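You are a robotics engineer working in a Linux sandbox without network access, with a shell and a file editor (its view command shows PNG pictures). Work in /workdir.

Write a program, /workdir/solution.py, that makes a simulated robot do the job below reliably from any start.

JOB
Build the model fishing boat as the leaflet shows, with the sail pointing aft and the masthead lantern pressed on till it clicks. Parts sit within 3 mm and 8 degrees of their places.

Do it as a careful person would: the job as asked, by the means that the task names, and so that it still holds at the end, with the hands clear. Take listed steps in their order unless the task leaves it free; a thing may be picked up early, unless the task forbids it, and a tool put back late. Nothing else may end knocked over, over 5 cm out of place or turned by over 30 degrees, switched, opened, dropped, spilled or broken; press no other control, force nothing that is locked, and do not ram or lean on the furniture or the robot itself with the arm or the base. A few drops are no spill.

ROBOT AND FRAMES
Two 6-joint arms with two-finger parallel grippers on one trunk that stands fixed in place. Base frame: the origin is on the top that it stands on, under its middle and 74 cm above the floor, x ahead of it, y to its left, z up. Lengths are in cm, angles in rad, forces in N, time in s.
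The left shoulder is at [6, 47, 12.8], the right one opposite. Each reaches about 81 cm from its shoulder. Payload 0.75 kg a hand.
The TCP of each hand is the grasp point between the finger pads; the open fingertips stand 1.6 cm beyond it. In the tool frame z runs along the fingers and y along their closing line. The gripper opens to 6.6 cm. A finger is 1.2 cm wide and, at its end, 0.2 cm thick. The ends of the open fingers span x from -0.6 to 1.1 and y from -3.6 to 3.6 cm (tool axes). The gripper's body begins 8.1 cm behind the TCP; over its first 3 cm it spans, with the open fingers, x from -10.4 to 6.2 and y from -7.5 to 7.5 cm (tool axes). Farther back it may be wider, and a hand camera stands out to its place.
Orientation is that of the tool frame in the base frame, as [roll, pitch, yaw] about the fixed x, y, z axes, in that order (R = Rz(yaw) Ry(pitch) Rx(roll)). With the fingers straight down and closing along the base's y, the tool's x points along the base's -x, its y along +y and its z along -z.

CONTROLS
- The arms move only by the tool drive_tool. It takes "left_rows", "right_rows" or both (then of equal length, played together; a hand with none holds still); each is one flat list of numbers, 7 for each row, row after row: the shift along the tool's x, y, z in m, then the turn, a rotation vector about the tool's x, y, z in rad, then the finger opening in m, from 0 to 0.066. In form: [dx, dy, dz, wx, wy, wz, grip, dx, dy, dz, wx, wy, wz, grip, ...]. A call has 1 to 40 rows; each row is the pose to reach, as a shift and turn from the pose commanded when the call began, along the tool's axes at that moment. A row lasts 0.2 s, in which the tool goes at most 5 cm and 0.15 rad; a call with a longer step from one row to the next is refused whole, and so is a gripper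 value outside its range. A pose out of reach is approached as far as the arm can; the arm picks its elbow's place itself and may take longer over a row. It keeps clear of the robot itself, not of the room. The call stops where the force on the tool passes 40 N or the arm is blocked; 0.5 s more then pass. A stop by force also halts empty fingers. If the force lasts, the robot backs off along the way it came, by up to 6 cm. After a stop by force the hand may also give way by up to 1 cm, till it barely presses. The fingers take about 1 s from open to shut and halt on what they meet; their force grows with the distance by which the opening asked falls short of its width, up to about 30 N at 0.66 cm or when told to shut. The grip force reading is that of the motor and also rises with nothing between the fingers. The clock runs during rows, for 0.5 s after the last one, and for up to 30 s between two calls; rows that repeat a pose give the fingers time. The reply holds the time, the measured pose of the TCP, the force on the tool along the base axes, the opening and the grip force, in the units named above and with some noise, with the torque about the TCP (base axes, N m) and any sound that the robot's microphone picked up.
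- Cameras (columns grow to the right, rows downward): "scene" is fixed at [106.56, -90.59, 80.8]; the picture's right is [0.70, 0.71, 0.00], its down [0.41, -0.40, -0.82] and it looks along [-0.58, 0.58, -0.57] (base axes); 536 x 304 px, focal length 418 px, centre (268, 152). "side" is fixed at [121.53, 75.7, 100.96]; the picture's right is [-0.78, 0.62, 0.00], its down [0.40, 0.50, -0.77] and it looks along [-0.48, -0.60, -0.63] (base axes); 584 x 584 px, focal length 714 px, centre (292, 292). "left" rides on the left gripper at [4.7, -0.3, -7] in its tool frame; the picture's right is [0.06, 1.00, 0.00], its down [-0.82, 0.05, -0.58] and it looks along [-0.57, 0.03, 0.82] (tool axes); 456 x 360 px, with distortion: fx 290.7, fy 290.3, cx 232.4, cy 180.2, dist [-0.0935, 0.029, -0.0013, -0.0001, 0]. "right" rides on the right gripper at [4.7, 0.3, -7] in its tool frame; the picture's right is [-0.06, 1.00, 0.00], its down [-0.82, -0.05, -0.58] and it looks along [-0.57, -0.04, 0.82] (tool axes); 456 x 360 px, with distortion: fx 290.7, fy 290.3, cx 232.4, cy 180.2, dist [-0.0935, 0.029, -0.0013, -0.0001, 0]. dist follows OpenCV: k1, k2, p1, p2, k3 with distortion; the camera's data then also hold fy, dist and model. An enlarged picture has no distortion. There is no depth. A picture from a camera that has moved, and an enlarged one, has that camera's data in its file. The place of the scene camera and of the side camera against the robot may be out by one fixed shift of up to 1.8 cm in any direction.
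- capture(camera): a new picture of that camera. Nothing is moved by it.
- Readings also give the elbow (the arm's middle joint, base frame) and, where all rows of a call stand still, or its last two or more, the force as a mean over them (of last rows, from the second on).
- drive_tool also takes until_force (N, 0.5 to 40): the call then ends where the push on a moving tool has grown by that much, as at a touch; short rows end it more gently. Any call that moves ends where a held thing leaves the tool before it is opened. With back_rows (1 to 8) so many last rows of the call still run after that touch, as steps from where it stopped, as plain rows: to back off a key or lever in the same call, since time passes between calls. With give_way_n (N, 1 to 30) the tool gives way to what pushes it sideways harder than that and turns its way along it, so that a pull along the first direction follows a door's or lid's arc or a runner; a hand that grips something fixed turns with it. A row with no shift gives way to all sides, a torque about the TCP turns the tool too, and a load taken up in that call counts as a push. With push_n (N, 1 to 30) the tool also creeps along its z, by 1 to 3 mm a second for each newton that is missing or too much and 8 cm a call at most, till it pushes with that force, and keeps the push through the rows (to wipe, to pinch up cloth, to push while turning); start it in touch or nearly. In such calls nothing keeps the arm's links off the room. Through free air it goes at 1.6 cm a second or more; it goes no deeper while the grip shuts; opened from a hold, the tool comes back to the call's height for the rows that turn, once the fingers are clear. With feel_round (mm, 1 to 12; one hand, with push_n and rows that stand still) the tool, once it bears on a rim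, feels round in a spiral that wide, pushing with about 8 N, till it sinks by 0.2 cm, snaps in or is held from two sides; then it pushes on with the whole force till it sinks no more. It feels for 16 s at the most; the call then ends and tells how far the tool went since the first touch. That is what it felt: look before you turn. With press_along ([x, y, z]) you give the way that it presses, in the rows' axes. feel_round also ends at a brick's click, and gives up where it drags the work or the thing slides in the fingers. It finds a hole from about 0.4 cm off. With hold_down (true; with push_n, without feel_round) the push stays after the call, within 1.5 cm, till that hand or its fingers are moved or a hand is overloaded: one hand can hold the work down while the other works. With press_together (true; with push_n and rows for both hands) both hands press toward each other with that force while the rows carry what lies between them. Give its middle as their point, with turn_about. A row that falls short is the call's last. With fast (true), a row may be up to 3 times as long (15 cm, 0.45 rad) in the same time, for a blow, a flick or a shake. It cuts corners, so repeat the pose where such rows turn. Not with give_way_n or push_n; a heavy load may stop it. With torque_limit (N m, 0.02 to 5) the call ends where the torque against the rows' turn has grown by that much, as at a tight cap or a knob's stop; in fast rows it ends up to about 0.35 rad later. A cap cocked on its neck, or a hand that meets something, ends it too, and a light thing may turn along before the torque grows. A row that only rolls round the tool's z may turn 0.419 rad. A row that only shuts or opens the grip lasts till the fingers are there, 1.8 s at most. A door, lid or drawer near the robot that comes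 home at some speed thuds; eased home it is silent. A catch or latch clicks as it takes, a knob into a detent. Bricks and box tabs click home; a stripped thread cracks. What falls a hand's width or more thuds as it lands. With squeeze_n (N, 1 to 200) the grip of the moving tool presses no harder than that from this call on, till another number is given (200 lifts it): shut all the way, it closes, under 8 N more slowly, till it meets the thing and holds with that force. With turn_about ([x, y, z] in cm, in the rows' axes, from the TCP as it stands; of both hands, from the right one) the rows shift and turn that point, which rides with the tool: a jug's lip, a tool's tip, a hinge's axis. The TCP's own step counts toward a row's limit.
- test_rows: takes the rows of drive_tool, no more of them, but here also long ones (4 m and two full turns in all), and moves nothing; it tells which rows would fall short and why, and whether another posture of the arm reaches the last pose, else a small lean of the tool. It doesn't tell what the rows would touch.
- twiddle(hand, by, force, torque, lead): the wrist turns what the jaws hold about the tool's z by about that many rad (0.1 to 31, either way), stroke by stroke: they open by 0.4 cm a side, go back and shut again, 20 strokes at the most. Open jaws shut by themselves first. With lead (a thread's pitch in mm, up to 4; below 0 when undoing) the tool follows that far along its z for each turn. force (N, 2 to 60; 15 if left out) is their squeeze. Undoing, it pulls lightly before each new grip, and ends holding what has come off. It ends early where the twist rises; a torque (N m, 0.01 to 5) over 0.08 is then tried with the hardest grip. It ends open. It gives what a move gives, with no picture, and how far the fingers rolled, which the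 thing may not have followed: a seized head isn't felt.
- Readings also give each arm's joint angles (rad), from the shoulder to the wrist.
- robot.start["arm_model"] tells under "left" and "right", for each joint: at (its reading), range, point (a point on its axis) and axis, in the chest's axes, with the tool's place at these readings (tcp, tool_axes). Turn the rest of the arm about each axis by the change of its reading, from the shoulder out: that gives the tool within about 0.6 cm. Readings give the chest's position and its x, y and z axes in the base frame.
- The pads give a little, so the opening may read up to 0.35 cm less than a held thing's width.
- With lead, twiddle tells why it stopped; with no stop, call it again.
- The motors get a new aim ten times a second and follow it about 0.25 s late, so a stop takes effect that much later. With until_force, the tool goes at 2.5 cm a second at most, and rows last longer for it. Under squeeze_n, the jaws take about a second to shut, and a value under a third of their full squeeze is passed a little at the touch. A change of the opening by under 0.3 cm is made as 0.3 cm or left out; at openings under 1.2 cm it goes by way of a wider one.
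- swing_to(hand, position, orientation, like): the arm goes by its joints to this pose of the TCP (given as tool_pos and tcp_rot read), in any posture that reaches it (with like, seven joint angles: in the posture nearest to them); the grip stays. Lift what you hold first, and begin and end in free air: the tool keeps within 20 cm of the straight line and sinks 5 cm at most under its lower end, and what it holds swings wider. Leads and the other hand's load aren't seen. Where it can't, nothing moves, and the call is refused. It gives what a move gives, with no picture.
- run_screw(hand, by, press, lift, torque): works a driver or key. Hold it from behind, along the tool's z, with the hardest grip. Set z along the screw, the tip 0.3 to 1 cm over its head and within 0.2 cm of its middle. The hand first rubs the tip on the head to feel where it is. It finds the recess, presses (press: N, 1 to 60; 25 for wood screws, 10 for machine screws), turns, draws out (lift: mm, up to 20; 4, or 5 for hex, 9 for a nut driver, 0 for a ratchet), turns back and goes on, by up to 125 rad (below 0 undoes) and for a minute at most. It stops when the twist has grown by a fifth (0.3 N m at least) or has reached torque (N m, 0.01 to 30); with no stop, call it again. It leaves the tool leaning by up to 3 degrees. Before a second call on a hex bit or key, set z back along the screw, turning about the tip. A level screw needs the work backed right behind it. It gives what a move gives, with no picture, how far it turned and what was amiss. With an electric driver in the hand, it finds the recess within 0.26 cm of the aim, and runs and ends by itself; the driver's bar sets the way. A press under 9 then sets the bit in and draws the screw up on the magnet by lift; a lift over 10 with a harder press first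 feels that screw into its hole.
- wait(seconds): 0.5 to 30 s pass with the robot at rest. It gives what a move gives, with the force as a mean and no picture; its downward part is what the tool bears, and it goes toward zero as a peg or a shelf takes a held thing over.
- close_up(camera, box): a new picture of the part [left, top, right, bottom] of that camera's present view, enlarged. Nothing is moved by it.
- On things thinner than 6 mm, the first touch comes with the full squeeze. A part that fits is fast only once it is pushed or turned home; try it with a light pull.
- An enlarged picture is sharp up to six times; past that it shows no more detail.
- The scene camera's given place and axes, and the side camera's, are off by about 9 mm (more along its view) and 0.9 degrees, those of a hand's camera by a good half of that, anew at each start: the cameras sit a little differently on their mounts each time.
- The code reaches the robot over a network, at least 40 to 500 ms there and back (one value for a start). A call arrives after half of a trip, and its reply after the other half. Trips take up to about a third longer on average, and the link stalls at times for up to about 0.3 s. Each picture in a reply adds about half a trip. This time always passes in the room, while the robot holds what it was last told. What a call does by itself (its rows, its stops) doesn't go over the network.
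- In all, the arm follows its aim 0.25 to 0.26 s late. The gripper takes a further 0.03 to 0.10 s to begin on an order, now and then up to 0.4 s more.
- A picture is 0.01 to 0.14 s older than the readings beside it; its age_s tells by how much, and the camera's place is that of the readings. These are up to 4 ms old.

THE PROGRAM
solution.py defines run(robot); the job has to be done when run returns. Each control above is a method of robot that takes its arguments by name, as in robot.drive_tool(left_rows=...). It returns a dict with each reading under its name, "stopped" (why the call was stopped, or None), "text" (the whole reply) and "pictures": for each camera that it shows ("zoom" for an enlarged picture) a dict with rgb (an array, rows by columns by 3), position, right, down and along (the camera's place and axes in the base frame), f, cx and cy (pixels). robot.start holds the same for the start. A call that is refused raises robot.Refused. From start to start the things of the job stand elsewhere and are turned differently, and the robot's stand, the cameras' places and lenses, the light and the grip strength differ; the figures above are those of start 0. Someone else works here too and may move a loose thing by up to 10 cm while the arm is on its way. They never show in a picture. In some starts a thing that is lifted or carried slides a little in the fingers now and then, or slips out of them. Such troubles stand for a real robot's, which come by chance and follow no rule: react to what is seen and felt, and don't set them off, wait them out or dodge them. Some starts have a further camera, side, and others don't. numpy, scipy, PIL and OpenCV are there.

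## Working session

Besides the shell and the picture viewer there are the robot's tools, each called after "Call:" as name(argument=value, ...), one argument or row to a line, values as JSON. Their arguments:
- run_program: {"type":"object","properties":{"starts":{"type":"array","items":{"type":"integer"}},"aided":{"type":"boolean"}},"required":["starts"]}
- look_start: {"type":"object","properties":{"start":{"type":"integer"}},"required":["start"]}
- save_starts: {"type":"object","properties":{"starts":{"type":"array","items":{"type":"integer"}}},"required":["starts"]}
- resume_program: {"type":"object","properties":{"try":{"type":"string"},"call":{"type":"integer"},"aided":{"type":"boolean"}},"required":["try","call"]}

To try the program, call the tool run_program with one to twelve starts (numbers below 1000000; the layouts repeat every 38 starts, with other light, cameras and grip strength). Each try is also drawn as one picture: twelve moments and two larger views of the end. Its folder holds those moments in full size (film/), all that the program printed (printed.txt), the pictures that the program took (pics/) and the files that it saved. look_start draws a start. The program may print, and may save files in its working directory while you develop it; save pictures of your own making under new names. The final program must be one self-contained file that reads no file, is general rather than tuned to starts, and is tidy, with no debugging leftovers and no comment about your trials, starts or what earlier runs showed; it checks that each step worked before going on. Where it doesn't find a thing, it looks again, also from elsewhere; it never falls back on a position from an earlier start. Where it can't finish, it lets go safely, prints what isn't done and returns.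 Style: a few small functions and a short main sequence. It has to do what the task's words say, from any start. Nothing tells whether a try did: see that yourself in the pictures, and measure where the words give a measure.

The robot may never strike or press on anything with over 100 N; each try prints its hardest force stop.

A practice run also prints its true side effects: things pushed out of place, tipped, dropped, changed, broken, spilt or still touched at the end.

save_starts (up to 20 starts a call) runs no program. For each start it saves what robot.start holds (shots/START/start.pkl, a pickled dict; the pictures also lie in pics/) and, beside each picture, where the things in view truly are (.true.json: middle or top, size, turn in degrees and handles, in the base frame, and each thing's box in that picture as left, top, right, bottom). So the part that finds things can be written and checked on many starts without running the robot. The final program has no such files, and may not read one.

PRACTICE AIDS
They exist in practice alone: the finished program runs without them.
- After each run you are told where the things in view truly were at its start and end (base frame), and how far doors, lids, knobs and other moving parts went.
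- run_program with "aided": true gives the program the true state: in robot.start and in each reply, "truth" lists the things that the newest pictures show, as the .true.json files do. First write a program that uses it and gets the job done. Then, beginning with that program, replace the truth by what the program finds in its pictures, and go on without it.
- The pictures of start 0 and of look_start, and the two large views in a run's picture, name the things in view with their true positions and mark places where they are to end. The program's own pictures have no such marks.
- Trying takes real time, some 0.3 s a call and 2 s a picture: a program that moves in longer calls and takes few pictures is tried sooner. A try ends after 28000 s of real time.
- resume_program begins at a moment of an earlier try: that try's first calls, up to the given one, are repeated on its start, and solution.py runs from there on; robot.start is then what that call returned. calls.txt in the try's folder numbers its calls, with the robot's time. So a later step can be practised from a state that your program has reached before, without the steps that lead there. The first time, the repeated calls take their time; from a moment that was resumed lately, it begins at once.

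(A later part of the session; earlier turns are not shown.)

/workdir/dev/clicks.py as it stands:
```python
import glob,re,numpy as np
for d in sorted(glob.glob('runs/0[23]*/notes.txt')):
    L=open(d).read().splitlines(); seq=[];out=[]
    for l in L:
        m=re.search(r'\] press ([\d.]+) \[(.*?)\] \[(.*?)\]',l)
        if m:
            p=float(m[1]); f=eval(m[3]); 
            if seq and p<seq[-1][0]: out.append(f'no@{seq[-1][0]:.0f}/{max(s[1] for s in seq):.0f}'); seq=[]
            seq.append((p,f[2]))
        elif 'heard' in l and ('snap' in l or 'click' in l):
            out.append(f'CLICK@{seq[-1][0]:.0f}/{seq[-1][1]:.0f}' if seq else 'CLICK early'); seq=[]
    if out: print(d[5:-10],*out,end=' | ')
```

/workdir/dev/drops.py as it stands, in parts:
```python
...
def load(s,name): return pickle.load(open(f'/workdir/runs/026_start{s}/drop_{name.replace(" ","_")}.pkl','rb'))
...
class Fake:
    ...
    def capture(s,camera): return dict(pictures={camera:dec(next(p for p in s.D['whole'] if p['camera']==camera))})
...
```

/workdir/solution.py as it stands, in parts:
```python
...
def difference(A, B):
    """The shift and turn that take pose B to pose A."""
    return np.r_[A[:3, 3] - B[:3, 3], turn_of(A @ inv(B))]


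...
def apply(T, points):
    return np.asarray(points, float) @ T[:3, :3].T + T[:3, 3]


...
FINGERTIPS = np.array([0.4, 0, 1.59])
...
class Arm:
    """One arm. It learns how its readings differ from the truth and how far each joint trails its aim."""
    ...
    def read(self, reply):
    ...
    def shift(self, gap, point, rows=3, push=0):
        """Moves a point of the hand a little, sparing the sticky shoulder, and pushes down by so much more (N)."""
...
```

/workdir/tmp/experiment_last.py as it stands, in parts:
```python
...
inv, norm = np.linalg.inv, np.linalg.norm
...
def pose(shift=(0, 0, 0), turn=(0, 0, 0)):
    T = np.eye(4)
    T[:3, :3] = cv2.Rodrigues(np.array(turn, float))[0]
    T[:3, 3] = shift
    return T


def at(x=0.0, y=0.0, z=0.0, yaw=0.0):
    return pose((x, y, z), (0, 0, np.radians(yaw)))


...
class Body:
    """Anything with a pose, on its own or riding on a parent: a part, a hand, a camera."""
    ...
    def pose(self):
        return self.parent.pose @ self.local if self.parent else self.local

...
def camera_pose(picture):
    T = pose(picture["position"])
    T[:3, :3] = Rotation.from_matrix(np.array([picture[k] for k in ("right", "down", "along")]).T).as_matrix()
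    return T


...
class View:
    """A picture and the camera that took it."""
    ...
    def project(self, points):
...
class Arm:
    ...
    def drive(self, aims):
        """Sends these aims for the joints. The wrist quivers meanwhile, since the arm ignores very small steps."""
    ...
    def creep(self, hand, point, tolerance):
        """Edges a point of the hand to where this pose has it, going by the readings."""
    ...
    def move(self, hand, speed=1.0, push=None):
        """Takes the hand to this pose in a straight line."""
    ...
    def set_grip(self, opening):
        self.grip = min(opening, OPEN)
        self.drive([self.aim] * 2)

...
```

```bash
cd /workdir && python dev/clicks.py; echo; ls runs/032_start137019 | head; sed -n 575,700p runs/032_start137019/calls.txt | cut -c1-160 | head -130; cat tmp/experiment_last.py | tail -70
```

```text
020_start2 CLICK@14/23 | 021_start19 CLICK@22/21 | 023_start0 CLICK@22/14 | 023_start115 no@24/22 CLICK@28/34 | 023_start123 CLICK@20/16 | 023_start131 CLICK@10/11 | 023_start147 no@14/20 CLICK@24/23 | 023_start5 CLICK@18/15 | 027_start108 CLICK@18/16 | 027_start116 CLICK@2/8 | 027_start148 CLICK@10/11 | 028_start108 CLICK@16/12 | 028_start116 CLICK@14/14 | 028_start148 CLICK@24/22 | 028_start237 no@18/22 CLICK@20/26 | 028_start91 CLICK@24/18 | 028_start95 CLICK@16/14 | 029_start192 CLICK@12/14 | 029_start195 CLICK@12/17 | 029_start201 CLICK@6/7 | 029_start202 CLICK@20/18 | 029_start227 CLICK@6/9 | 030_start192 CLICK@22/21 | 030_start202 CLICK@18/18 | 030_start203 CLICK@14/11 | 030_start243 CLICK@18/13 | 030_start258 no@22/19 CLICK@32/33 | 030_start264 CLICK@18/19 | 
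calls.txt
film
film.png
pics
printed.txt
solution.py
575 777.5 s capture
576 777.7 s close_up
577 777.9 s close_up
578 780.5 s drive_tool
579 782.7 s drive_tool
580 782.8 s capture
581 783.0 s close_up
582 783.2 s close_up
583 785.8 s drive_tool
584 786.0 s capture
585 786.2 s close_up
586 786.4 s close_up
587 788.8 s drive_tool
588 790.2 s drive_tool
589 791.6 s drive_tool
590 793.0 s drive_tool
591 794.5 s drive_tool
592 795.9 s drive_tool
593 797.3 s drive_tool
594 798.7 s drive_tool
595 800.1 s drive_tool
596 801.5 s drive_tool
597 803.0 s drive_tool
598 804.4 s drive_tool
599 806.6 s drive_tool
600 807.7 s drive_tool
601 808.7 s drive_tool
602 811.4 s drive_tool
603 811.5 s capture
604 811.7 s close_up
605 811.9 s close_up
606 814.5 s drive_tool
607 814.6 s capture
608 814.8 s close_up
609 815.0 s close_up
610 816.9 s drive_tool
611 819.3 s drive_tool
612 820.5 s drive_tool
613 821.7 s drive_tool
614 823.0 s drive_tool
615 824.2 s drive_tool
616 826.0 s drive_tool
617 827.4 s drive_tool
618 829.1 s drive_tool
619 830.5 s drive_tool
620 831.9 s drive_tool
621 833.3 s drive_tool
622 834.8 s drive_tool
623 836.2 s drive_tool
624 837.6 s drive_tool
625 839.1 s drive_tool
626 840.5 s drive_tool
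627 841.9 s drive_tool
628 843.3 s drive_tool
629 844.7 s drive_tool
630 846.2 s drive_tool
631 847.6 s drive_tool
632 849.8 s drive_tool
633 852.4 s drive_tool
634 853.5 s drive_tool
635 853.7 s capture
636 853.8 s close_up
637 854.0 s close_up
638 856.4 s drive_tool
639 856.5 s capture
640 856.7 s close_up
641 856.9 s close_up
642 858.9 s drive_tool
643 861.3 s drive_tool
644 862.5 s drive_tool
645 863.8 s drive_tool
646 865.0 s drive_tool
647 866.8 s drive_tool
648 868.2 s drive_tool
649 869.7 s drive_tool
650 871.1 s drive_tool
651 872.7 s drive_tool
652 874.1 s drive_tool
653 875.6 s drive_tool
654 877.1 s drive_tool
655 878.5 s drive_tool
656 879.9 s drive_tool
657 881.4 s drive_tool
658 882.8 s drive_tool
659 884.2 s drive_tool
660 885.6 s drive_tool
661 887.1 s drive_tool
662 888.5 s drive_tool
663 890.7 s drive_tool
664 893.5 s drive_tool
665 894.5 s drive_tool
666 894.6 s capture
667 894.8 s close_up
668 895.0 s close_up
669 897.4 s drive_tool
670 897.5 s capture
671 897.7 s close_up
672 897.9 s close_up
673 900.0 s drive_tool
674 902.4 s drive_tool
675 903.6 s drive_tool
676 904.9 s drive_tool
677 906.1 s drive_tool
678 907.9 s drive_tool
679 909.3 s drive_tool
680 910.7 s drive_tool
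681 912.1 s drive_tool
682 913.6 s drive_tool
683 915.0 s drive_tool
684 916.4 s drive_tool
685 917.8 s drive_tool
686 919.2 s drive_tool
687 920.7 s drive_tool
688 922.1 s drive_tool
689 923.5 s drive_tool
690 925.0 s drive_tool
691 926.4 s drive_tool
692 927.8 s drive_tool
693 929.2 s drive_tool
694 931.0 s drive_tool
695 932.0 s drive_tool
696 933.1 s drive_tool
697 933.9 s swing_to
698 935.0 s drive_tool
699 936.0 s drive_tool
700 943.6 s drive_tool
            if not troubled and finished():
                return
            (remedy if troubled else step)()
            troubled = False
        except (Trouble, bench.robot.Refused, np.linalg.LinAlgError) as trouble:
            print("Trouble:", trouble)
            troubles, troubled = troubles + [str(trouble)], True
            if troubles.count(str(trouble)) > 4:
                break
    raise Trouble(troubles[-1] if troubles else "no try succeeds")


def mount(bench, parts):
    """Works on the first of these parts that is not in its place, until all are."""
    def due():
        return next((part for part in parts if not bench.done(part)), None)

    persist(bench, lambda: advance(bench, due()), lambda: recover(bench, due() or parts[-1]), lambda: not due())


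def stand_clear(bench):
    """Puts down whatever is held and takes both arms home."""
    def step():
        for arm in bench.arms:
            withdraw(bench, arm)
            if arm.load:
                arm.stopover = None
                set_down(bench, arm)

    persist(bench, step, step, lambda: all(arm.at_home and not arm.load for arm in bench.arms))


def build(bench):
    persist(bench, lambda: survey(bench), lambda: None, lambda: all(len(arm.sightings) > 1 for arm in bench.arms))
    parts = list(bench.parts.values())
    for count in range(len(parts)):
        mount(bench, parts[:count + 1])
    inspect(bench)
    mount(bench, parts)


def run(robot):
    bench = Bench(robot)
    for stage in (build, stand_clear):
        try:
            stage(bench)
        except Trouble as trouble:
            print("Giving up:", trouble)
    left = [part.name for part in bench.parts.values() if not bench.done(part)]
    print("Not done: " + ", ".join(left) if left else "The boat is built.")

def run(robot):
    robot.start["pictures"]["left"] = robot.capture(camera="left")["pictures"]["left"]
    import pickle
    robot.start.setdefault("arm_model", pickle.load(open("/workdir/shots/0/start.pkl","rb"))["arm_model"])
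    arm = Arm(robot, "left"); arm.grip = 0; edge = FINGERTIPS; p0 = apply(arm.hand.pose, edge); T0 = arm.hand.pose; arm.push = 2
    def step(d):
        gap = p0 - apply(arm.hand.pose, edge)
        arm.shift(np.r_[0.6 * gap[:2], 0, 0, 0, 0], edge, 4, push=d)
        print(f"{arm.push:.0f}:{arm.reply['left_contact_force'][2]:.0f}/{gap[2]:.2f}", np.degrees(difference(arm.hand.pose, T0)[3:]).round(1), arm.reply.get("heard") or "", end=" ")
    def truth():
        print([(t["centre"], t["tilt"]) for t in robot.capture(camera="left")["truth"] if t["name"] in ("masthead lantern", "foremast")])
    def zoom():
        for c in ("scene", "side"):
            p = robot.capture(camera=c)["pictures"][c]; v = View(p, Body(c, local=camera_pose(p))); u = v.project(np.array([43.2, 8.4, 18]))
            robot.close_up(camera=c, box=[float(x) for x in (*(u - 25), *(u + 25))])
    truth(); zoom()
    while arm.push < 20 and not arm.clicked:
        step(2); truth()
    zoom()
```

```bash
cd /workdir && grep -n "def bear_down" -A 22 src/i_work.py; grep -n "def press_home" -A 28 src/i_work.py; grep -n "def awaits_click" -B 22 -A 12 src/f_bench.py
```

```text
130:def bear_down(bench, arm, part, point):
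131-    """Presses ever harder on a seated part with a point of the hand, keeping the mast upright, until it clicks."""
132-    upright = apply(bench.seat(bench.carrier(part)) @ part.seat @ inv(part.pose) @ arm.hand.pose, point)
133-    relaxed, push, height = arm.aim, arm.push, arm.hand.place[2]
134-    while not arm.clicked and arm.push < 46 and arm.hand.place[2] > height - 0.6:
135-        gap = upright - apply(arm.hand.pose, point)
136-        note("press", arm.push, gap, arm.reply[arm.side + "_contact_force"])
137-        if norm(gap[:2]) > 0.8 or norm(arm.reply[arm.side + "_contact_force"]) > 37:
138-            break
139-        arm.shift(np.r_[0.6 * gap[:2], 0, 0, 0, 0], point, 4, push=2)
140-    arm.drive(np.linspace(arm.aim, relaxed, 8))
141-    arm.push = push
142-
143-
144-def place(bench, arm, part):
145-    """Puts the held part on its seat and lets go."""
146-    travel(bench, arm, over_seat(bench, arm, part.travel + 2))
147-    watch(bench, arm, 0.25, 0.06)
148-    arm.move(over_seat(bench, arm, part.travel + 1))
149-    watch(bench, arm)
150-    if not dab(bench, arm, part):
151-        return rise(arm, 2.5)
152-    for push in (2, 5, 8):
169:def press_home(bench, part):
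170-    """Presses with shut fingers on top of a seated part that has not clicked yet."""
171-    edge = FINGERTIPS + (0.3, 0, 0)
172-    touches = [pointing((0, 0, part.shape.top), yaw, pitch) @ pose(FINGERTIPS - edge)
173-               for yaw in range(0, 360, 12) for pitch in (10, 20, 30)]
174-    ways = [(*easiest(arm, part.pose @ touches, 3, 0, bench.things(part)), arm) for arm in bench.arms]
175-    _, hand, arm = min(ways, key=lambda way: way[0])
176-    if hand is None:
177-        raise Trouble(f"the {part.name} is out of reach")
178-    touch = inv(part.pose) @ hand
179-    make_way(bench, arm)
180-    travel(bench, arm, at(z=2.5) @ hand)
181-    look(bench, arm, part, loose(0.05, 0.02), onlookers(bench, arm))
182-    arm.set_grip(0)
183-    arm.move(at(z=0.8) @ part.pose @ touch)
184-    arm.creep(at(z=0.4) @ part.pose @ touch, edge, 0.1)
185-    arm.shift(difference(part.pose @ touch @ pose(edge), arm.hand.pose @ pose(edge)) * (0.5, 0.5, 1, 0, 0, 0), edge, 6)
186-    bear_down(bench, arm, part, edge)
187-    rise(arm, 3)
188-    arm.set_grip(OPEN)
189-    look(bench, arm, part, loose(0.1, 0.03), onlookers(bench, arm))
190-    note("DONE", "pressed", difference(bench.offset(part), np.eye(4))[:5] * UNITS[:5])
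191-
192-
193-# ---------------------------------------------------------------- the job
194-
195-def advance(bench, part):
196-    """Takes the next step towards having a part in its place."""
197-    arm = bench.laden_arm()
46-    def loose_parts(self):
47-        return [part for part in self.parts.values() if part.local is not None and not part.parent]
48-
49-    def carrier(self, part):
50-        return self.parts.get(part.carrier, self.hull)
51-
52-    def seat(self, part):
53-        carrier = self.carrier(part)
54-        return (carrier.pose if carrier.parent or carrier is self.hull else self.seat(carrier)) @ part.seat
55-
56-    def offset(self, part):
57-        """The pose of a part as seen from its seat."""
58-        return inv(self.seat(part)) @ part.pose
59-
60-    def seated(self, part):
61-        """Whether a part is down on its peg or in its socket, which leave it no play sideways."""
62-        if part.local is None:
63-            return False
64-        gap, period = self.offset(part), part.period or 1
65-        turn = max(tilt_of(gap), abs((yaw_of(gap) + period / 2) % period - period / 2))
66-        return abs(gap[2, 3]) < 0.26 and norm(gap[:2, 3]) < 0.45 and turn < 7
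67-
68:    def awaits_click(self, part):
69-        return part.clicks and not any(arm.clicked for arm in self.arms)
70-
71-    def done(self, part):
72-        return part.parent is self.carrier(part) and self.seated(part) and not self.awaits_click(part)
73-
74-    def laden_arm(self):
75-        return next((arm for arm in self.arms if arm.load), None)
76-
77-    def nearest_arms(self, place):
78-        return sorted(self.arms, key=lambda arm: norm(place - arm.shoulder[:3, 3]))
79-
80-    def heights(self, places, *but):
```

```bash
cd /workdir && cat > dev/x3.py <<'EOF'


def run(robot):
    import pickle
    robot.start["pictures"]["left"] = robot.capture(camera="left")["pictures"]["left"]
    robot.start["pictures"]["right"] = robot.capture(camera="right")["pictures"]["right"]
    robot.start.setdefault("arm_model", pickle.load(open("/workdir/shots/0/start.pkl","rb"))["arm_model"])
    side = min(("left", "right"), key=lambda s: robot.start[s + "_gripper_width"])
    arm = Arm(robot, side); arm.grip = 0; edge = FINGERTIPS; p0 = apply(arm.hand.pose, edge); T0 = arm.hand.pose; arm.push = 2
    def say(tag=""):
        gap = p0 - apply(arm.hand.pose, edge)
        print(tag, f"{arm.push:.0f}:{arm.reply[side + '_contact_force'][2]:.0f}", (-gap).round(2), np.degrees(difference(arm.hand.pose, T0)[3:]).round(1), arm.reply.get("heard") or "", end=" ")
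    def step(d):
        gap = p0 - apply(arm.hand.pose, edge)
        arm.shift(np.r_[0.6 * gap[:2], 0, 0, 0, 0], edge, 4, push=d); say()
    def truth(full=False):
        ts = [t for t in robot.capture(camera=side)["truth"] if t["name"] in ("masthead lantern", "foremast", "barrel")]
        print(ts if full else [(t["centre"], t.get("tilt")) for t in ts if t["name"] != "barrel"])
    exec(open("/workdir/tmp/exp.py").read(), globals() | locals())
EOF
cat > tmp/exp.py <<'EOF'
truth(True)
while arm.push < 24 and not arm.clicked:
    step(2); truth()
EOF
cat old/final_031.py dev/x3.py > solution.py
```

```text
(no output)
```

Call:
resume_program(
  try="032_start137019",
  call=586,
  aided=true,
)

```text
start 137019: the program ran to its end; ended at 805 s after 25 calls; force stops 0; side effects: boat lantern is still touched; picture: runs/036_start137019/film.png
truly, at the start (base frame, cm): model boat hull middle [49.0, -5.0, 6.2], turned 90.0 degrees; cabin block middle [47.3, -39.9, 1.7], turned 91.0 degrees; wheelhouse block middle [47.2, -30.9, 1.9], turned 91.0 degrees; wheelhouse roof middle [55.8, -39.8, 1.7], turned 91.0 degrees; boat funnel middle [55.2, -30.8, 3.1], turned 91.0 degrees; red side lantern middle [63.8, -41.7, 1.4], turned 91.0 degrees; green side lantern middle [63.8, -36.2, 1.4], turned 91.0 degrees; model lifebuoy middle [63.7, -30.2, 1.0], turned 91.0 degrees; foremast middle [43.8, 22.0, 6.5], turned 88.0 degrees; mizzen sail middle [44.1, 30.5, 6.0], turned 88.0 degrees; hatch cover middle [52.3, 22.2, 1.4], turned 88.0 degrees; model capstan middle [52.7, 31.7, 1.8], turned 88.0 degrees; lookout barrel middle [60.8, 21.8, 1.2], turned 88.0 degrees; masthead lantern middle [61.2, 31.3, 1.6], turned 88.0 degrees; boat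 leaflet middle [18.3, -12.7, 13.3], turned 82.0 degrees; teal parts tray middle [52.5, 26.7, 1.2], turned 88.0 degrees
truly, at the end (base frame, cm): model boat hull middle [40.9, 1.4, 6.2], turned 72.0 degrees; cabin block middle [39.5, -2.8, 7.4], turned 72.0 degrees; wheelhouse block middle [39.5, -2.9, 10.0], turned 72.0 degrees; wheelhouse roof middle [39.5, -2.9, 12.6], turned 72.0 degrees; boat funnel middle [37.8, -8.0, 8.8], turned 145.0 degrees; red side lantern middle [38.5, -0.3, 13.5], turned 148.0 degrees; green side lantern middle [41.7, -1.4, 13.5], turned 100.0 degrees; model lifebuoy middle [39.0, -4.3, 13.1], turned 123.0 degrees; foremast middle [43.1, 8.5, 12.2], turned 76.0 degrees; mizzen sail middle [36.0, -13.7, 11.7], turned 72.0 degrees; hatch cover middle [41.6, 3.7, 7.2], turned 72.0 degrees; model capstan middle [44.4, 12.4, 7.5], turned -35.0 degrees; lookout barrel middle [43.0, 8.6, 14.9], turned 60.0 degrees; masthead lantern middle [43.0, 8.6, 18.4], turned 65.0 degrees; teal parts tray middle [52.4, 26.7, 1.2], turned 88.0 degrees; boat leaflet middle [18.3, -12.7, 13.3], turned 82.0 degrees
[{'name': 'foremast', 'centre': [43.1, 8.5, 12.2], 'size': [1.2, 1.2, 12.0], 'yaw': 75.0, 'tilt': 0, 'foot_top_z': [6.2, 18.2]}, {'name': 'masthead lantern', 'centre': [43.1, 8.5, 18.5], 'size': [1.6, 1.6, 2.1], 'yaw': 57.0, 'tilt': 1, 'foot_top_z': [17.4, 19.6]}]
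 4:4 [-0.02  0.02 -0.01] [0.1 0.  0. ]  [([43.1, 8.5, 12.2], 0), ([43.0, 8.6, 18.5], 1)]
 6:5 [-0.07  0.09 -0.03] [0.2 0.1 0. ]  [([43.1, 8.5, 12.2], 1), ([43.0, 8.6, 18.5], 1)]
 8:10 [-0.09  0.08 -0.03] [ 0.2  0.1 -0.1]  [([43.1, 8.5, 12.2], 1), ([43.0, 8.6, 18.5], 1)]
 10:12 [-0.05  0.07 -0.04] [0.  0.  0.4]  [([43.1, 8.5, 12.2], 1), ([43.0, 8.6, 18.4], 0)]
 12:14 [-0.12  0.11 -0.05] [ 0.2 -0.   0.1]  [([43.1, 8.6, 12.2], 1), ([42.9, 8.6, 18.4], 0)]
 14:10 [-0.13  0.09 -0.05] [0.1 0.1 0.2]  [([43.0, 8.5, 12.2], 1), ([42.9, 8.6, 18.4], 0)]
 16:11 [-0.12  0.11 -0.07] [ 0.1 -0.1 -0.1]  [([43.1, 8.5, 12.2], 1), ([42.9, 8.6, 18.4], 1)]
 18:14 [-0.11  0.1  -0.1 ] [-0.1 -0.1  0.3]  [([43.1, 8.5, 12.2], 1), ([43.0, 8.6, 18.4], 1)]
 20:22 [-0.09  0.14 -0.15] [ 0.1 -0.2  0.1]  [([43.1, 8.6, 12.2], 1), ([43.0, 8.7, 18.4], 1)]
 22:15 [-0.14  0.11 -0.2 ] [ 0.1 -0.1  0.2]  [([43.0, 8.5, 12.2], 1), ([42.9, 8.6, 18.4], 1)]
 24:21 [-0.11  0.13 -0.58] [0.2 0.1 0.3]  [([43.1, 8.5, 12.2], 1), ([43.0, 8.6, 18.4], 1)]
```

```bash
cd /workdir && cat runs/033_start137019/printed.txt | cut -c1-1500; echo ------; cat runs/034_start137019/printed.txt | cut -c1-1500; tail -25 runs/034_start137019/solution.py | cut -c1-200 | tail -8;  tail -8 runs/033_start137019/solution.py | cut -c1-200; head -3 runs/033_start137019/calls.txt runs/034_start137019/calls.txt; wc -l runs/03[34]_start137019/calls.txt
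```

```text
time_s: 931.0
left_tool_pos: [43.34, 8.68, 20.89]
left_tcp_rot: [3.126, 0.325, 2.245]
left_contact_force: [2.7, -2.5, 3.7]
left_moment: [0.12, 0.25, -0.05]
left_gripper_width: 0.02
left_grasp_force: 0.3
left_joint angles: [0.792, 0.401, 0.0, 1.112, 0.017, 1.306, -0.106]
left_elbow: [18.11, 34.81, 38.1]
right_tool_pos: [32.21, -52.77, 26.0]
right_tcp_rot: [3.14, 0.159, 3.14]
right_contact_force: [-1.0, 0.7, -1.3]
right_moment: [-0.01, -0.11, 0.03]
right_gripper_width: 6.59
right_grasp_force: 0.0
right_joint angles: [-0.246, -0.396, 0.0, 1.869, 0.04, 1.515, -0.244]
right_elbow: [0.11, -45.48, 42.81]
left joints allow a turn about the tool's z of: [2.967, -3.142]
chest position: [0.01, 0.01, 12.8]
chest axes: [[1.0, 0.0, 0.0], [0.0, 1.0, 0.0], [0.0, 0.0, 1.0]]
heard: snap
stops so far: 1, the hardest at 40 N
stopped in row 4 (left hand): the force on the tool passed its limit at 40 N (the readings are from after the stop); the commanded pose is now the measured one
------
[([43.2, 8.4, 12.2], 0, [6.2, 18.2]), ([43.2, 8.4, 18.5], 0, [17.4, 19.5])]
4:3/0.00  8:5/0.19  12:15/0.19  14:9/0.21  16:12/0.24  [([43.2, 8.4, 12.2], 0, [6.2, 18.2]), ([43.1, 8.4, 18.4], 6, [17.3, 19.6])]
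12:8/0.24  8:-1/0.21  4:0/0.15  
8:7/0.14  12:7/0.15  16:11/0.19  18:14/0.25  20:14/0.26  [([43.2, 8.4, 12.2], 1, [6.1, 18.2]), ([43.2, 8.4, 18.4], 5, [17.3, 19.5])]
16:16/0.27  12:9/0.23  8:2/0.23  4:1/0.16  
8:2/0.16  12:6/0.19  16:16/0.20  20:17/0.22  22:22/0.27  24:19/0.31  [([43.3, 8.3, 12.2], 2, [6.1, 18.2]), ([43.3, 8.2, 18.4], 5, [17.2, 19.5])]
20:21/0.39  16:10/0.35  12:9/0.37  8:3/0.28  4:-1/0.28  
8:8/0.26  12:6/0.30  16:10/0.26  20:18/0.32  24:22/0.35  26:21/0.41  28:24/0.51  [([43.3, 8.2, 12.1], 4, [6.1, 18.2]), ([43.5, 7.9, 18.3], 2, [17.2, 19.4])]
24:15/0.52  20:15/0.52  16:11/0.52  12:3/0.50  8:3/0.50 snap 4:4/0.45  
[([43.4, 8.2, 12.2], 4, [6.2, 18.3]), ([43.7, 7.8, 18.4], 4, [17.3, 19.5])]
    truth()
    for peak in (16, 20, 24, 28, 32):
        while arm.push < peak and not arm.clicked: step(4 if arm.push < peak - 6 else 2)
        truth()
        while arm.push > 4: step(-4)
        print()
        if arm.clicked: break
    truth()
def run(robot):
    print(robot.start["text"][:1500])
==> runs/033_start137019/calls.txt <==
1 1.5 s swing_to
2 3.7 s swing_to
3 3.8 s capture

==> runs/034_start137019/calls.txt <==
1 1.5 s swing_to
2 3.7 s swing_to
3 3.8 s capture
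  694 runs/033_start137019/calls.txt
  726 runs/034_start137019/calls.txt
 1420 total
```

```bash
cd /workdir && cat > tmp/exp.py <<'EOF'
arm.shift(np.zeros(6), edge, 4, push=-2); arm.set_grip(2.6); say("open"); truth()
def zoom():
    for c in ("scene", "side"):
        p = robot.capture(camera=c)["pictures"][c]; v = View(p, Body(c, local=camera_pose(p))); u = v.project(np.array([43.2, 8.4, 18.5]))
        robot.close_up(camera=c, box=[float(x) for x in (*(u - 22), *(u + 22))])
arm.move(at(z=2.5) @ T0); say("up"); print()
arm.move(at(z=1.5) @ T0); arm.creep(at(z=1.1) @ T0, edge, 0.1); say("at"); truth()
arm.set_grip(0); say("shut"); print(arm.opening); truth(); zoom()
p0[:] = apply(arm.hand.pose, edge)
while arm.push < 32 and not arm.clicked and arm.opening < 1.5:
    step(2); print(arm.opening, end=" "); truth()
zoom()
EOF
```

```text
(no output)
```

Call:
resume_program(
  try="032_start137019",
  call=586,
  aided=true,
)

```text
start 137019: the program ran to its end; ended at 825 s after 52 calls; force stops 0; side effects: boat nest is still touched; boat lantern is still touched; picture: runs/037_start137019/film.png
truly, at the start (base frame, cm): model boat hull middle [49.0, -5.0, 6.2], turned 90.0 degrees; cabin block middle [47.3, -39.9, 1.7], turned 91.0 degrees; wheelhouse block middle [47.2, -30.9, 1.9], turned 91.0 degrees; wheelhouse roof middle [55.8, -39.8, 1.7], turned 91.0 degrees; boat funnel middle [55.2, -30.8, 3.1], turned 91.0 degrees; red side lantern middle [63.8, -41.7, 1.4], turned 91.0 degrees; green side lantern middle [63.8, -36.2, 1.4], turned 91.0 degrees; model lifebuoy middle [63.7, -30.2, 1.0], turned 91.0 degrees; foremast middle [43.8, 22.0, 6.5], turned 88.0 degrees; mizzen sail middle [44.1, 30.5, 6.0], turned 88.0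 degrees; hatch cover middle [52.3, 22.2, 1.4], turned 88.0 degrees; model capstan middle [52.7, 31.7, 1.8], turned 88.0 degrees; lookout barrel middle [60.8, 21.8, 1.2], turned 88.0 degrees; masthead lantern middle [61.2, 31.3, 1.6], turned 88.0 degrees; boat leaflet middle [18.3, -12.7, 13.3], turned 82.0 degrees; teal parts tray middle [52.5, 26.7, 1.2], turned 88.0 degrees
truly, at the end (base frame, cm): model boat hull middle [40.9, 1.4, 6.2], turned 72.0 degrees; cabin block middle [39.5, -2.8, 7.4], turned 72.0 degrees; wheelhouse block middle [39.5, -2.9, 10.0], turned 72.0 degrees; wheelhouse roof middle [39.5, -2.9, 12.6], turned 72.0 degrees; boat funnel middle [37.8, -8.0, 8.8], turned 145.0 degrees; red side lantern middle [38.5, -0.3, 13.5], turned 148.0 degrees; green side lantern middle [41.7, -1.4, 13.5], turned 100.0 degrees; model lifebuoy middle [39.0, -4.3, 13.1], turned 123.0 degrees; foremast middle [43.5, 8.0, 12.2], turned 72.0 degrees; mizzen sail middle [36.0, -13.7, 11.7], turned 72.0 degrees; hatch cover middle [41.6, 3.7, 7.2], turned 72.0 degrees; model capstan middle [44.4, 12.3, 7.5], turned -35.0 degrees; lookout barrel middle [43.7, 7.8, 14.9], turned 56.0 degrees; masthead lantern middle [44.0, 7.5, 18.4], turned 64.0 degrees; teal parts tray middle [52.4, 26.7, 1.2], turned 88.0 degrees; boat leaflet middle [18.3, -12.7, 13.3], turned 82.0 degrees
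open 0:-0 [0.04 0.03 0.  ] [ 0.1 -0.1  0.2]  [([43.1, 8.5, 12.2], 0), ([43.1, 8.5, 18.5], 0)]
up 0:-7 [0.01 0.04 2.64] [-0.1 -0.3 -0.1]  
at 0:4 [ 0.   -0.03  1.14] [-0.  -0.2 -0.2]  [([43.1, 8.5, 12.2], 0), ([43.1, 8.5, 18.5], 0)]
shut 0:2 [-0.01 -0.06  1.14] [-0.2 -0.  -0. ]  0.0
[([43.4, 8.2, 12.2], 4), ([43.7, 7.9, 18.5], 4)]
 2:-4 [-0.14  0.24 -0.17] [ 0.4  0.4 -0. ]  0.0 [([43.4, 8.2, 12.2], 4), ([43.7, 7.9, 18.5], 4)]
 4:5 [-0.07  0.11 -0.14] [-0.   0.2 -0.2]  0.0 [([43.4, 8.2, 12.2], 4), ([43.8, 7.8, 18.5], 5)]
 6:2 [-0.07  0.11 -0.13] [0.  0.2 0.1]  0.0 [([43.4, 8.2, 12.2], 4), ([43.8, 7.8, 18.5], 5)]
 8:6 [-0.13  0.09 -0.46] [ 0.1  0.5 -0. ]  0.0 [([43.5, 8.1, 12.2], 5), ([43.9, 7.7, 18.5], 5)]
 10:5 [-0.13  0.14 -0.47] [ 0.2  0.4 -0. ]  0.0 [([43.5, 8.1, 12.2], 5), ([43.9, 7.7, 18.5], 5)]
 12:0 [-0.2   0.17 -0.94] [0.5 0.8 0.2]  0.0 [([43.5, 8.1, 12.2], 5), ([43.9, 7.7, 18.5], 10)]
 14:3 [-0.18  0.21 -1.2 ] [ 0.9  0.8 -0. ]  0.0 [([43.5, 8.1, 12.2], 5), ([43.9, 7.6, 18.5], 10)]
 16:2 [-0.17  0.18 -1.61] [ 1.1  1.  -0. ]  0.0 [([43.5, 8.1, 12.2], 5), ([43.9, 7.6, 18.5], 6)]
 18:5 [-0.12  0.18 -1.77] [ 1.   0.9 -0. ]  0.0 [([43.5, 8.1, 12.2], 6), ([43.9, 7.6, 18.5], 6)]
 20:4 [-0.12  0.13 -2.12] [ 1.2  1.2 -0.2]  0.0 [([43.5, 8.1, 12.2], 6), ([43.9, 7.6, 18.5], 8)]
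 22:2 [-0.11  0.14 -2.56] [ 1.3  1.4 -0.2]  0.0 [([43.5, 8.1, 12.2], 6), ([44.0, 7.6, 18.5], 6)]
 24:6 [-0.11  0.17 -2.77] [ 1.5  1.5 -0.2]  0.0 [([43.5, 8.1, 12.2], 6), ([44.0, 7.6, 18.5], 6)]
 26:2 [-0.13  0.14 -3.32] [1.6 1.8 0.3]  0.0 [([43.5, 8.1, 12.2], 6), ([43.9, 7.6, 18.5], 4)]
 28:2 [-0.13  0.1  -3.45] [ 1.7  1.8 -0.1]  0.0 [([43.5, 8.1, 12.2], 6), ([43.9, 7.5, 18.5], 6)]
 30:4 [-0.11  0.1  -3.49] [1.8 2.  0.1]  0.0 [([43.5, 8.1, 12.2], 6), ([43.9, 7.5, 18.4], 6)]
 32:11 [-0.07  0.08 -3.48] [ 1.7  1.8 -0.1]  0.0 [([43.5, 8.0, 12.2], 6), ([44.0, 7.5, 18.4], 6)]
```

```bash
cd /workdir && ls runs/037_start137019/pics | tail -50 | grep -v json | tr '\n' ' '; sed -n 338,360p solution.py; python - <<'EOF'
import cv2,glob,numpy as np
f=sorted(glob.glob('/workdir/runs/037_start137019/pics/*zoom*.png'))[-4:]
print(f)
ims=[cv2.resize(cv2.imread(x),(400,400)) for x in f]
cv2.imwrite('/workdir/tmp/z.png',np.hstack(ims))
EOF
```

```text
643_left.png 644_scene.png 645_zoom.png 646_side.png 647_zoom.png 649_left.png 651_left.png 653_left.png 655_left.png 657_left.png 659_left.png 661_left.png 663_left.png 665_left.png 667_left.png 669_left.png 671_left.png 673_left.png 675_left.png 677_left.png 679_left.png 680_scene.png 681_zoom.png 682_side.png 683_zoom.png 

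@functools.cache
def hand_shape(opening):
    """The gripper in the tool frame. Only the ends of the fingers are exact enough to be traced."""
    solids = block(4.4, 15, -12, -7.6, DARK, outlined=False) + block(5.6, 4.8, -14.5, -9, DARK, -7.6, outlined=False)
    solids += block(6, 6, -22, -12, DARK, outlined=False)
    for k in (1, -1):
        root, middle, tip = ([(x, k * (opening / 2 + y), z) for x, y in ((x1, y1), (x0, y1), (x0, y0), (x1, y0))][::k]
                             for x0, x1, y0, y1, z in ((-2.9, 2.9, 0.85, 2.7, -6.8), (-2.02, 1.82, 0.52, 2.44, -3.5),
                                                       (-0.135, 0.846, 0.0, 0.14, 1.59)))
        solids += loft(root, middle, DARK, False) + loft(middle, tip, DARK)
    return Shape(solids)


# ---------------------------------------------------------------- fitting models to pictures

def camera_pose(picture):
    T = pose(picture["position"])
    T[:3, :3] = Rotation.from_matrix(np.array([picture[k] for k in ("right", "down", "along")]).T).as_matrix()
    return T


['/workdir/runs/037_start137019/pics/645_zoom.png', '/workdir/runs/037_start137019/pics/647_zoom.png', '/workdir/runs/037_start137019/pics/681_zoom.png', '/workdir/runs/037_start137019/pics/683_zoom.png']
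```

View /workdir/tmp/z.png

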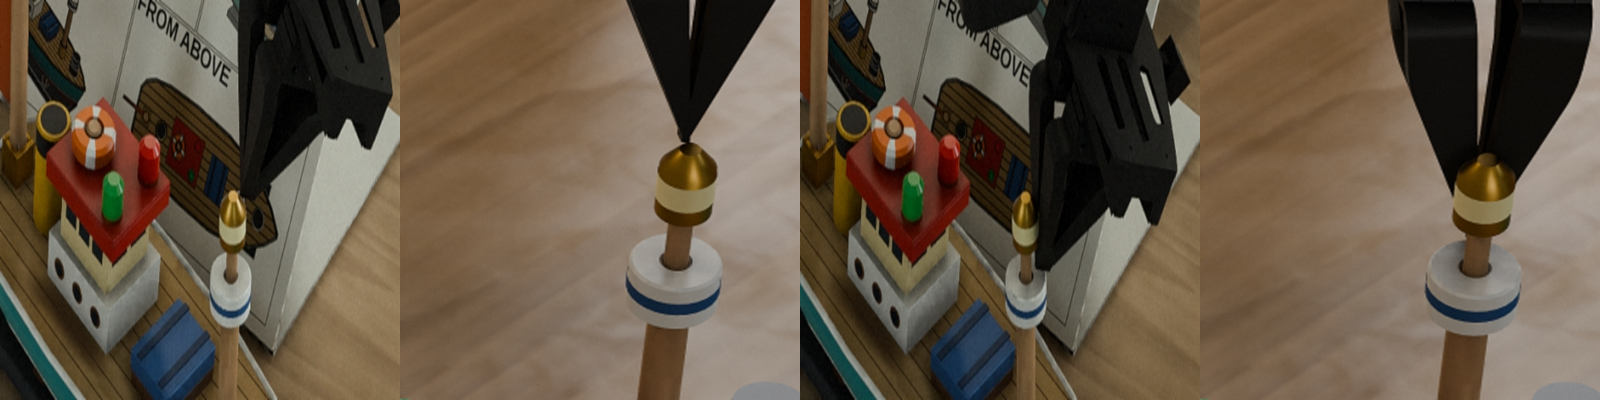

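```bash
cd /workdir && cat > tmp/exp.py <<'EOF'
arm.shift(np.zeros(6), edge, 4, push=-2); arm.set_grip(2.6)
def zoom():
    for c in ("scene", "side"):
        p = robot.capture(camera=c)["pictures"][c]; v = View(p, Body(c, local=camera_pose(p))); u = v.project(np.array([43.2, 8.4, 18.5]))
        robot.close_up(camera=c, box=[float(x) for x in (*(u - 22), *(u + 22))])
out = np.array([0.69, -0.72, 0]) * 0.2
arm.move(at(z=2.5) @ T0); arm.set_grip(0.9)
arm.move(pose(out) @ at(z=2.0) @ T0); arm.creep(pose(out) @ at(z=1.6) @ T0, edge, 0.1); say("at"); print(arm.opening); truth()
p0[:] = apply(pose(out) @ at(z=1.1) @ T0, edge)
arm.shift(np.array([0, 0, -0.5, 0, 0, 0]), edge, 6); say(); truth(); zoom()
while arm.push < 34 and not arm.clicked and arm.opening < 1.5 and apply(arm.hand.pose, edge)[2] > p0[2] - 0.7:
    step(2); print(arm.opening, end=" "); truth()
zoom()
EOF
cat > dev/zz.py <<'EOF'
import cv2,glob,numpy as np,sys
d=sorted(glob.glob('/workdir/runs/*'))[-1]
f=sorted(glob.glob(d+'/pics/*zoom*.png'))[-4:]
ims=[cv2.imread(x) for x in f]
ims=[cv2.resize(i,(int(i.shape[1]*360/i.shape[0]),360)) for i in ims]
cv2.imwrite('/workdir/tmp/z.png',np.hstack(ims))
EOF
```

```text
(no output)
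```

Call:
resume_program(
  try="032_start137019",
  call=586,
  aided=true,
)

```text
start 137019: the program ran to its end; ended at 812 s after 31 calls; force stops 0; side effects: boat lantern is still touched; picture: runs/038_start137019/film.png
truly, at the start (base frame, cm): model boat hull middle [49.0, -5.0, 6.2], turned 90.0 degrees; cabin block middle [47.3, -39.9, 1.7], turned 91.0 degrees; wheelhouse block middle [47.2, -30.9, 1.9], turned 91.0 degrees; wheelhouse roof middle [55.8, -39.8, 1.7], turned 91.0 degrees; boat funnel middle [55.2, -30.8, 3.1], turned 91.0 degrees; red side lantern middle [63.8, -41.7, 1.4], turned 91.0 degrees; green side lantern middle [63.8, -36.2, 1.4], turned 91.0 degrees; model lifebuoy middle [63.7, -30.2, 1.0], turned 91.0 degrees; foremast middle [43.8, 22.0, 6.5], turned 88.0 degrees; mizzen sail middle [44.1, 30.5, 6.0], turned 88.0 degrees; hatch cover middle [52.3, 22.2, 1.4], turned 88.0 degrees; model capstan middle [52.7, 31.7, 1.8], turned 88.0 degrees; lookout barrel middle [60.8, 21.8, 1.2], turned 88.0 degrees; masthead lantern middle [61.2, 31.3, 1.6], turned 88.0 degrees; boat leaflet middle [18.3, -12.7, 13.3], turned 82.0 degrees; teal parts tray middle [52.5, 26.7, 1.2], turned 88.0 degrees
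truly, at the end (base frame, cm): model boat hull middle [40.9, 1.4, 6.2], turned 72.0 degrees; cabin block middle [39.5, -2.8, 7.4], turned 72.0 degrees; wheelhouse block middle [39.5, -2.9, 10.0], turned 72.0 degrees; wheelhouse roof middle [39.5, -2.9, 12.6], turned 72.0 degrees; boat funnel middle [37.8, -8.0, 8.8], turned 145.0 degrees; red side lantern middle [38.5, -0.3, 13.5], turned 148.0 degrees; green side lantern middle [41.7, -1.4, 13.5], turned 100.0 degrees; model lifebuoy middle [39.0, -4.3, 13.1], turned 123.0 degrees; foremast middle [43.4, 8.1, 12.2], turned 72.0 degrees; mizzen sail middle [36.0, -13.7, 11.7], turned 72.0 degrees; hatch cover middle [41.6, 3.7, 7.2], turned 72.0 degrees; model capstan middle [44.4, 12.4, 7.5], turned -35.0 degrees; lookout barrel middle [43.6, 8.0, 14.9], turned 56.0 degrees; masthead lantern middle [43.9, 7.7, 18.5], turned 31.0 degrees; teal parts tray middle [52.4, 26.7, 1.2], turned 88.0 degrees; boat leaflet middle [18.3, -12.7, 13.3], turned 82.0 degrees
at 0:5 [ 0.21 -0.18  1.61] [-0.6 -0.7  0.1]  0.91
[([43.1, 8.5, 12.2], 0), ([43.1, 8.5, 18.5], 0)]
 0:2 [ 0.03 -0.09  0.1 ] [-0.7 -0.5  0.1]  [([43.3, 8.3, 12.2], 2), ([43.4, 8.2, 18.5], 2)]
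 2:-1 [-0.04  0.11 -0.12] [-0.2 -0.4  0.1]  0.93 [([43.4, 8.3, 12.2], 3), ([43.6, 8.0, 18.5], 3)]
 4:5 [-0.06  0.01 -0.17] [-0.3 -0.2 -0. ]  0.93 [([43.4, 8.2, 12.2], 4), ([43.6, 7.9, 18.5], 4)]
 6:6 [-0.23  0.15 -0.31] [0.  0.2 0.1]  0.86 [([43.4, 8.2, 12.2], 5), ([43.8, 7.8, 18.5], 5)]
 8:2 [-0.19  0.19 -0.77] [0.3 0.3 0.3]  0.88 [([43.4, 8.1, 12.2], 5), ([43.9, 7.7, 18.5], 9)]
```

```bash
cd /workdir && python dev/zz.py && ls runs/036_start137019/pics | grep -v json | tail -20 | tr '\n' ' ' && ls runs/032_start137019/pics | grep -v json | tail -40 | tr '\n' ' '
```

```text
630_zoom.png 631_left.png 632_right.png 633_left.png 635_left.png 637_left.png 639_left.png 641_left.png 644_left.png 646_left.png 648_left.png 650_left.png 652_left.png 654_left.png 656_left.png 618_zoom.png 620_left.png 621_zoom.png 622_zoom.png 640_left.png 641_zoom.png 642_zoom.png 644_left.png 645_zoom.png 646_zoom.png 673_left.png 674_zoom.png 675_zoom.png 677_left.png 678_zoom.png 679_zoom.png 705_left.png 706_zoom.png 707_zoom.png 709_left.png 710_zoom.png 711_zoom.png 742_zoom.png 743_zoom.png 744_zoom.png 745_zoom.png 746_zoom.png 747_zoom.png 748_zoom.png 749_zoom.png 750_zoom.png 751_zoom.png 752_zoom.png 753_zoom.png 754_zoom.png 755_zoom.png 756_zoom.png 757_zoom.png 758_zoom.png 759_zoom.png 
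```

View /workdir/tmp/z.png

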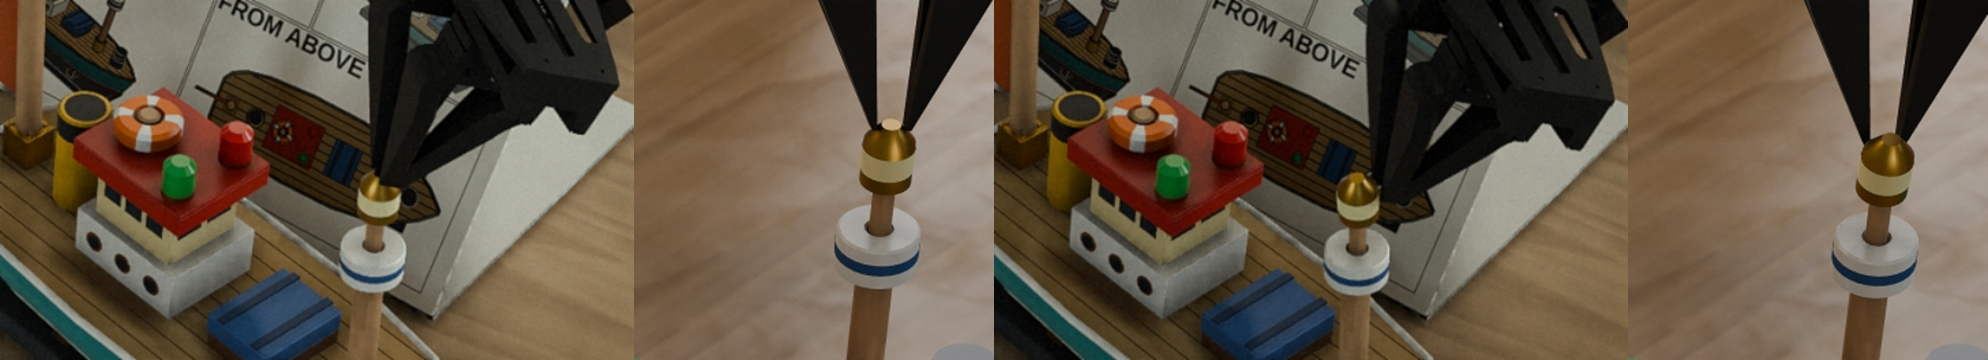

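```bash
cd /workdir && cat > tmp/exp.py <<'EOF'
H = np.array([0.69, -0.72, 0]); P = p0.copy()
def brief():
    ts = {t["name"]: t for t in robot.capture(camera=side)["truth"]}
    m, l = ts["foremast"], ts["masthead lantern"]; g = apply(arm.hand.pose, edge) - P
    print(f"{arm.push:.0f}:{arm.reply[side + '_contact_force'][2]:.0f} out {g @ H:.2f} side {np.cross(H, g)[2]:.2f} z {g[2]:.2f} mast {m['tilt']} lant {l['tilt']} {(np.array(l['centre']) - (43.15, 8.45, 0)) @ H:.2f}", arm.reply.get("heard") or "", end=" | ")
def quiet(d):
    gap = p0 - apply(arm.hand.pose, edge)
    arm.shift(np.r_[0.6 * gap[:2], 0, 0, 0, 0], edge, 4, push=d)
arm.push = 0
for o in (0.2, 0.35, 0.5, 0.65):
    arm.move(at(z=1.5) @ T0); arm.move(pose(o * H) @ at(z=0.6) @ T0); arm.creep(pose(o * H) @ at(z=0.2) @ T0, edge, 0.06); brief()
    p0[:] = P + o * H
    arm.shift(np.array([0, 0, -0.4, 0, 0, 0]), edge, 6); relaxed = arm.aim
    for k in range(7):
        quiet(2)
        if k in (1, 3, 6): brief()
    arm.drive(np.linspace(arm.aim, relaxed, 8)); arm.push = 0; print()
    if arm.clicked: break
arm.move(at(z=1.5) @ T0)
EOF
```

```text
(no output)
```

Call:
resume_program(
  try="032_start137019",
  call=678,
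  aided=true,
)

```text
start 137019: the program ran to its end; ended at 1008 s after 80 calls; force stops 0; side effects: none; picture: runs/039_start137019/film.png
truly, at the start (base frame, cm): model boat hull middle [49.0, -5.0, 6.2], turned 90.0 degrees; cabin block middle [47.3, -39.9, 1.7], turned 91.0 degrees; wheelhouse block middle [47.2, -30.9, 1.9], turned 91.0 degrees; wheelhouse roof middle [55.8, -39.8, 1.7], turned 91.0 degrees; boat funnel middle [55.2, -30.8, 3.1], turned 91.0 degrees; red side lantern middle [63.8, -41.7, 1.4], turned 91.0 degrees; green side lantern middle [63.8, -36.2, 1.4], turned 91.0 degrees; model lifebuoy middle [63.7, -30.2, 1.0], turned 91.0 degrees; foremast middle [43.8, 22.0, 6.5], turned 88.0 degrees; mizzen sail middle [44.1, 30.5, 6.0], turned 88.0 degrees; hatch cover middle [52.3, 22.2, 1.4], turned 88.0 degrees; model capstan middle [52.7, 31.7, 1.8], turned 88.0 degrees; lookout barrel middle [60.8, 21.8, 1.2], turned 88.0 degrees; masthead lantern middle [61.2, 31.3, 1.6], turned 88.0 degrees; boat leaflet middle [18.3, -12.7, 13.3], turned 82.0 degrees; teal parts tray middle [52.5, 26.7, 1.2], turned 88.0 degrees
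truly, at the end (base frame, cm): model boat hull middle [40.9, 1.4, 6.2], turned 72.0 degrees; cabin block middle [39.5, -2.8, 7.4], turned 72.0 degrees; wheelhouse block middle [39.5, -2.9, 10.0], turned 72.0 degrees; wheelhouse roof middle [39.5, -2.9, 12.6], turned 72.0 degrees; boat funnel middle [37.8, -8.0, 8.8], turned 145.0 degrees; red side lantern middle [38.5, -0.3, 13.5], turned 148.0 degrees; green side lantern middle [41.7, -1.4, 13.5], turned 100.0 degrees; model lifebuoy middle [39.0, -4.3, 13.1], turned 123.0 degrees; foremast middle [42.9, 8.7, 12.2], turned 72.0 degrees; mizzen sail middle [36.0, -13.7, 11.7], turned 72.0 degrees; hatch cover middle [41.6, 3.7, 7.2], turned 72.0 degrees; model capstan middle [44.4, 12.4, 7.5], turned -35.0 degrees; lookout barrel middle [42.8, 8.9, 14.9], turned 58.0 degrees; masthead lantern middle [42.7, 9.0, 18.5], turned 54.0 degrees; teal parts tray middle [52.4, 26.7, 1.2], turned 88.0 degrees; boat leaflet middle [18.3, -12.7, 13.3], turned 82.0 degrees
0:1 out 0.19 side -0.03 z 0.25 mast 0 lant 0 0.07  | 4:6 out 0.06 side -0.05 z -0.15 mast 0 lant 0 0.00  | 8:10 out 0.09 side -0.04 z -0.20 mast 0 lant 0 0.00  | 14:12 out 0.02 side -0.04 z -0.24 mast 0 lant 1 0.00  | 
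0:6 out 0.32 side -0.01 z 0.26 mast 0 lant 0 0.07  | 4:6 out 0.26 side 0.08 z -0.18 mast 0 lant 0 -0.00  | 8:8 out 0.20 side -0.03 z -0.22 mast 1 lant 1 -0.07  | 14:22 out 0.31 side -0.05 z -0.29 mast 0 lant 5 -0.07  | 
0:2 out 0.49 side 0.01 z 0.24 mast 0 lant 0 -0.07  | 4:3 out 0.36 side 0.00 z -0.81 mast 3 lant 3 -0.57  | 8:5 out 0.29 side 0.02 z -1.49 mast 5 lant 5 -0.92  | 14:7 out 0.43 side 0.03 z -2.15 mast 6 lant 5 -1.13  | 
0:-4 out 0.62 side 0.02 z 0.13 mast 3 lant 3 -0.57  | 4:5 out 0.52 side -0.04 z -0.78 mast 3 lant 3 -0.57  | 8:4 out 0.50 side -0.01 z -1.36 mast 4 lant 4 -0.71  | 14:-0 out 0.49 side -0.01 z -2.19 mast 5 lant 5 -1.13  |
```

```bash
cd /workdir && cat > tmp/exp.py <<'EOF'
H = -arm.hand.pose[:3, 0] * (1, 1, 0); H /= norm(H); P = p0.copy()
def brief():
    ts = {t["name"]: t for t in robot.capture(camera=side)["truth"]}
    m, l = ts["foremast"], ts["masthead lantern"]; g = apply(arm.hand.pose, edge) - P
    print(f"{arm.push:.0f}:{arm.reply[side + '_contact_force'][2]:.0f} {g @ H:.2f} {np.cross(H, g)[2]:.2f} z{g[2]:.2f} m{m['tilt']} l{l['tilt']}", arm.reply.get("heard") or "", end=" | ")
arm.push = 0; relaxed = arm.aim; brief()
for sway in itertools.cycle((0.2, -0.2)):
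    gap = p0 - apply(arm.hand.pose, edge)
    if arm.clicked or arm.push > 38 or gap[2] > 0.7: break
    arm.shift(np.r_[0.6 * gap[:2] + sway * H[:2], 0, 0, 0, 0], edge, 4, push=2); brief()
arm.drive(np.linspace(arm.aim, relaxed, 8)); brief()
EOF
```

```text
(no output)
```

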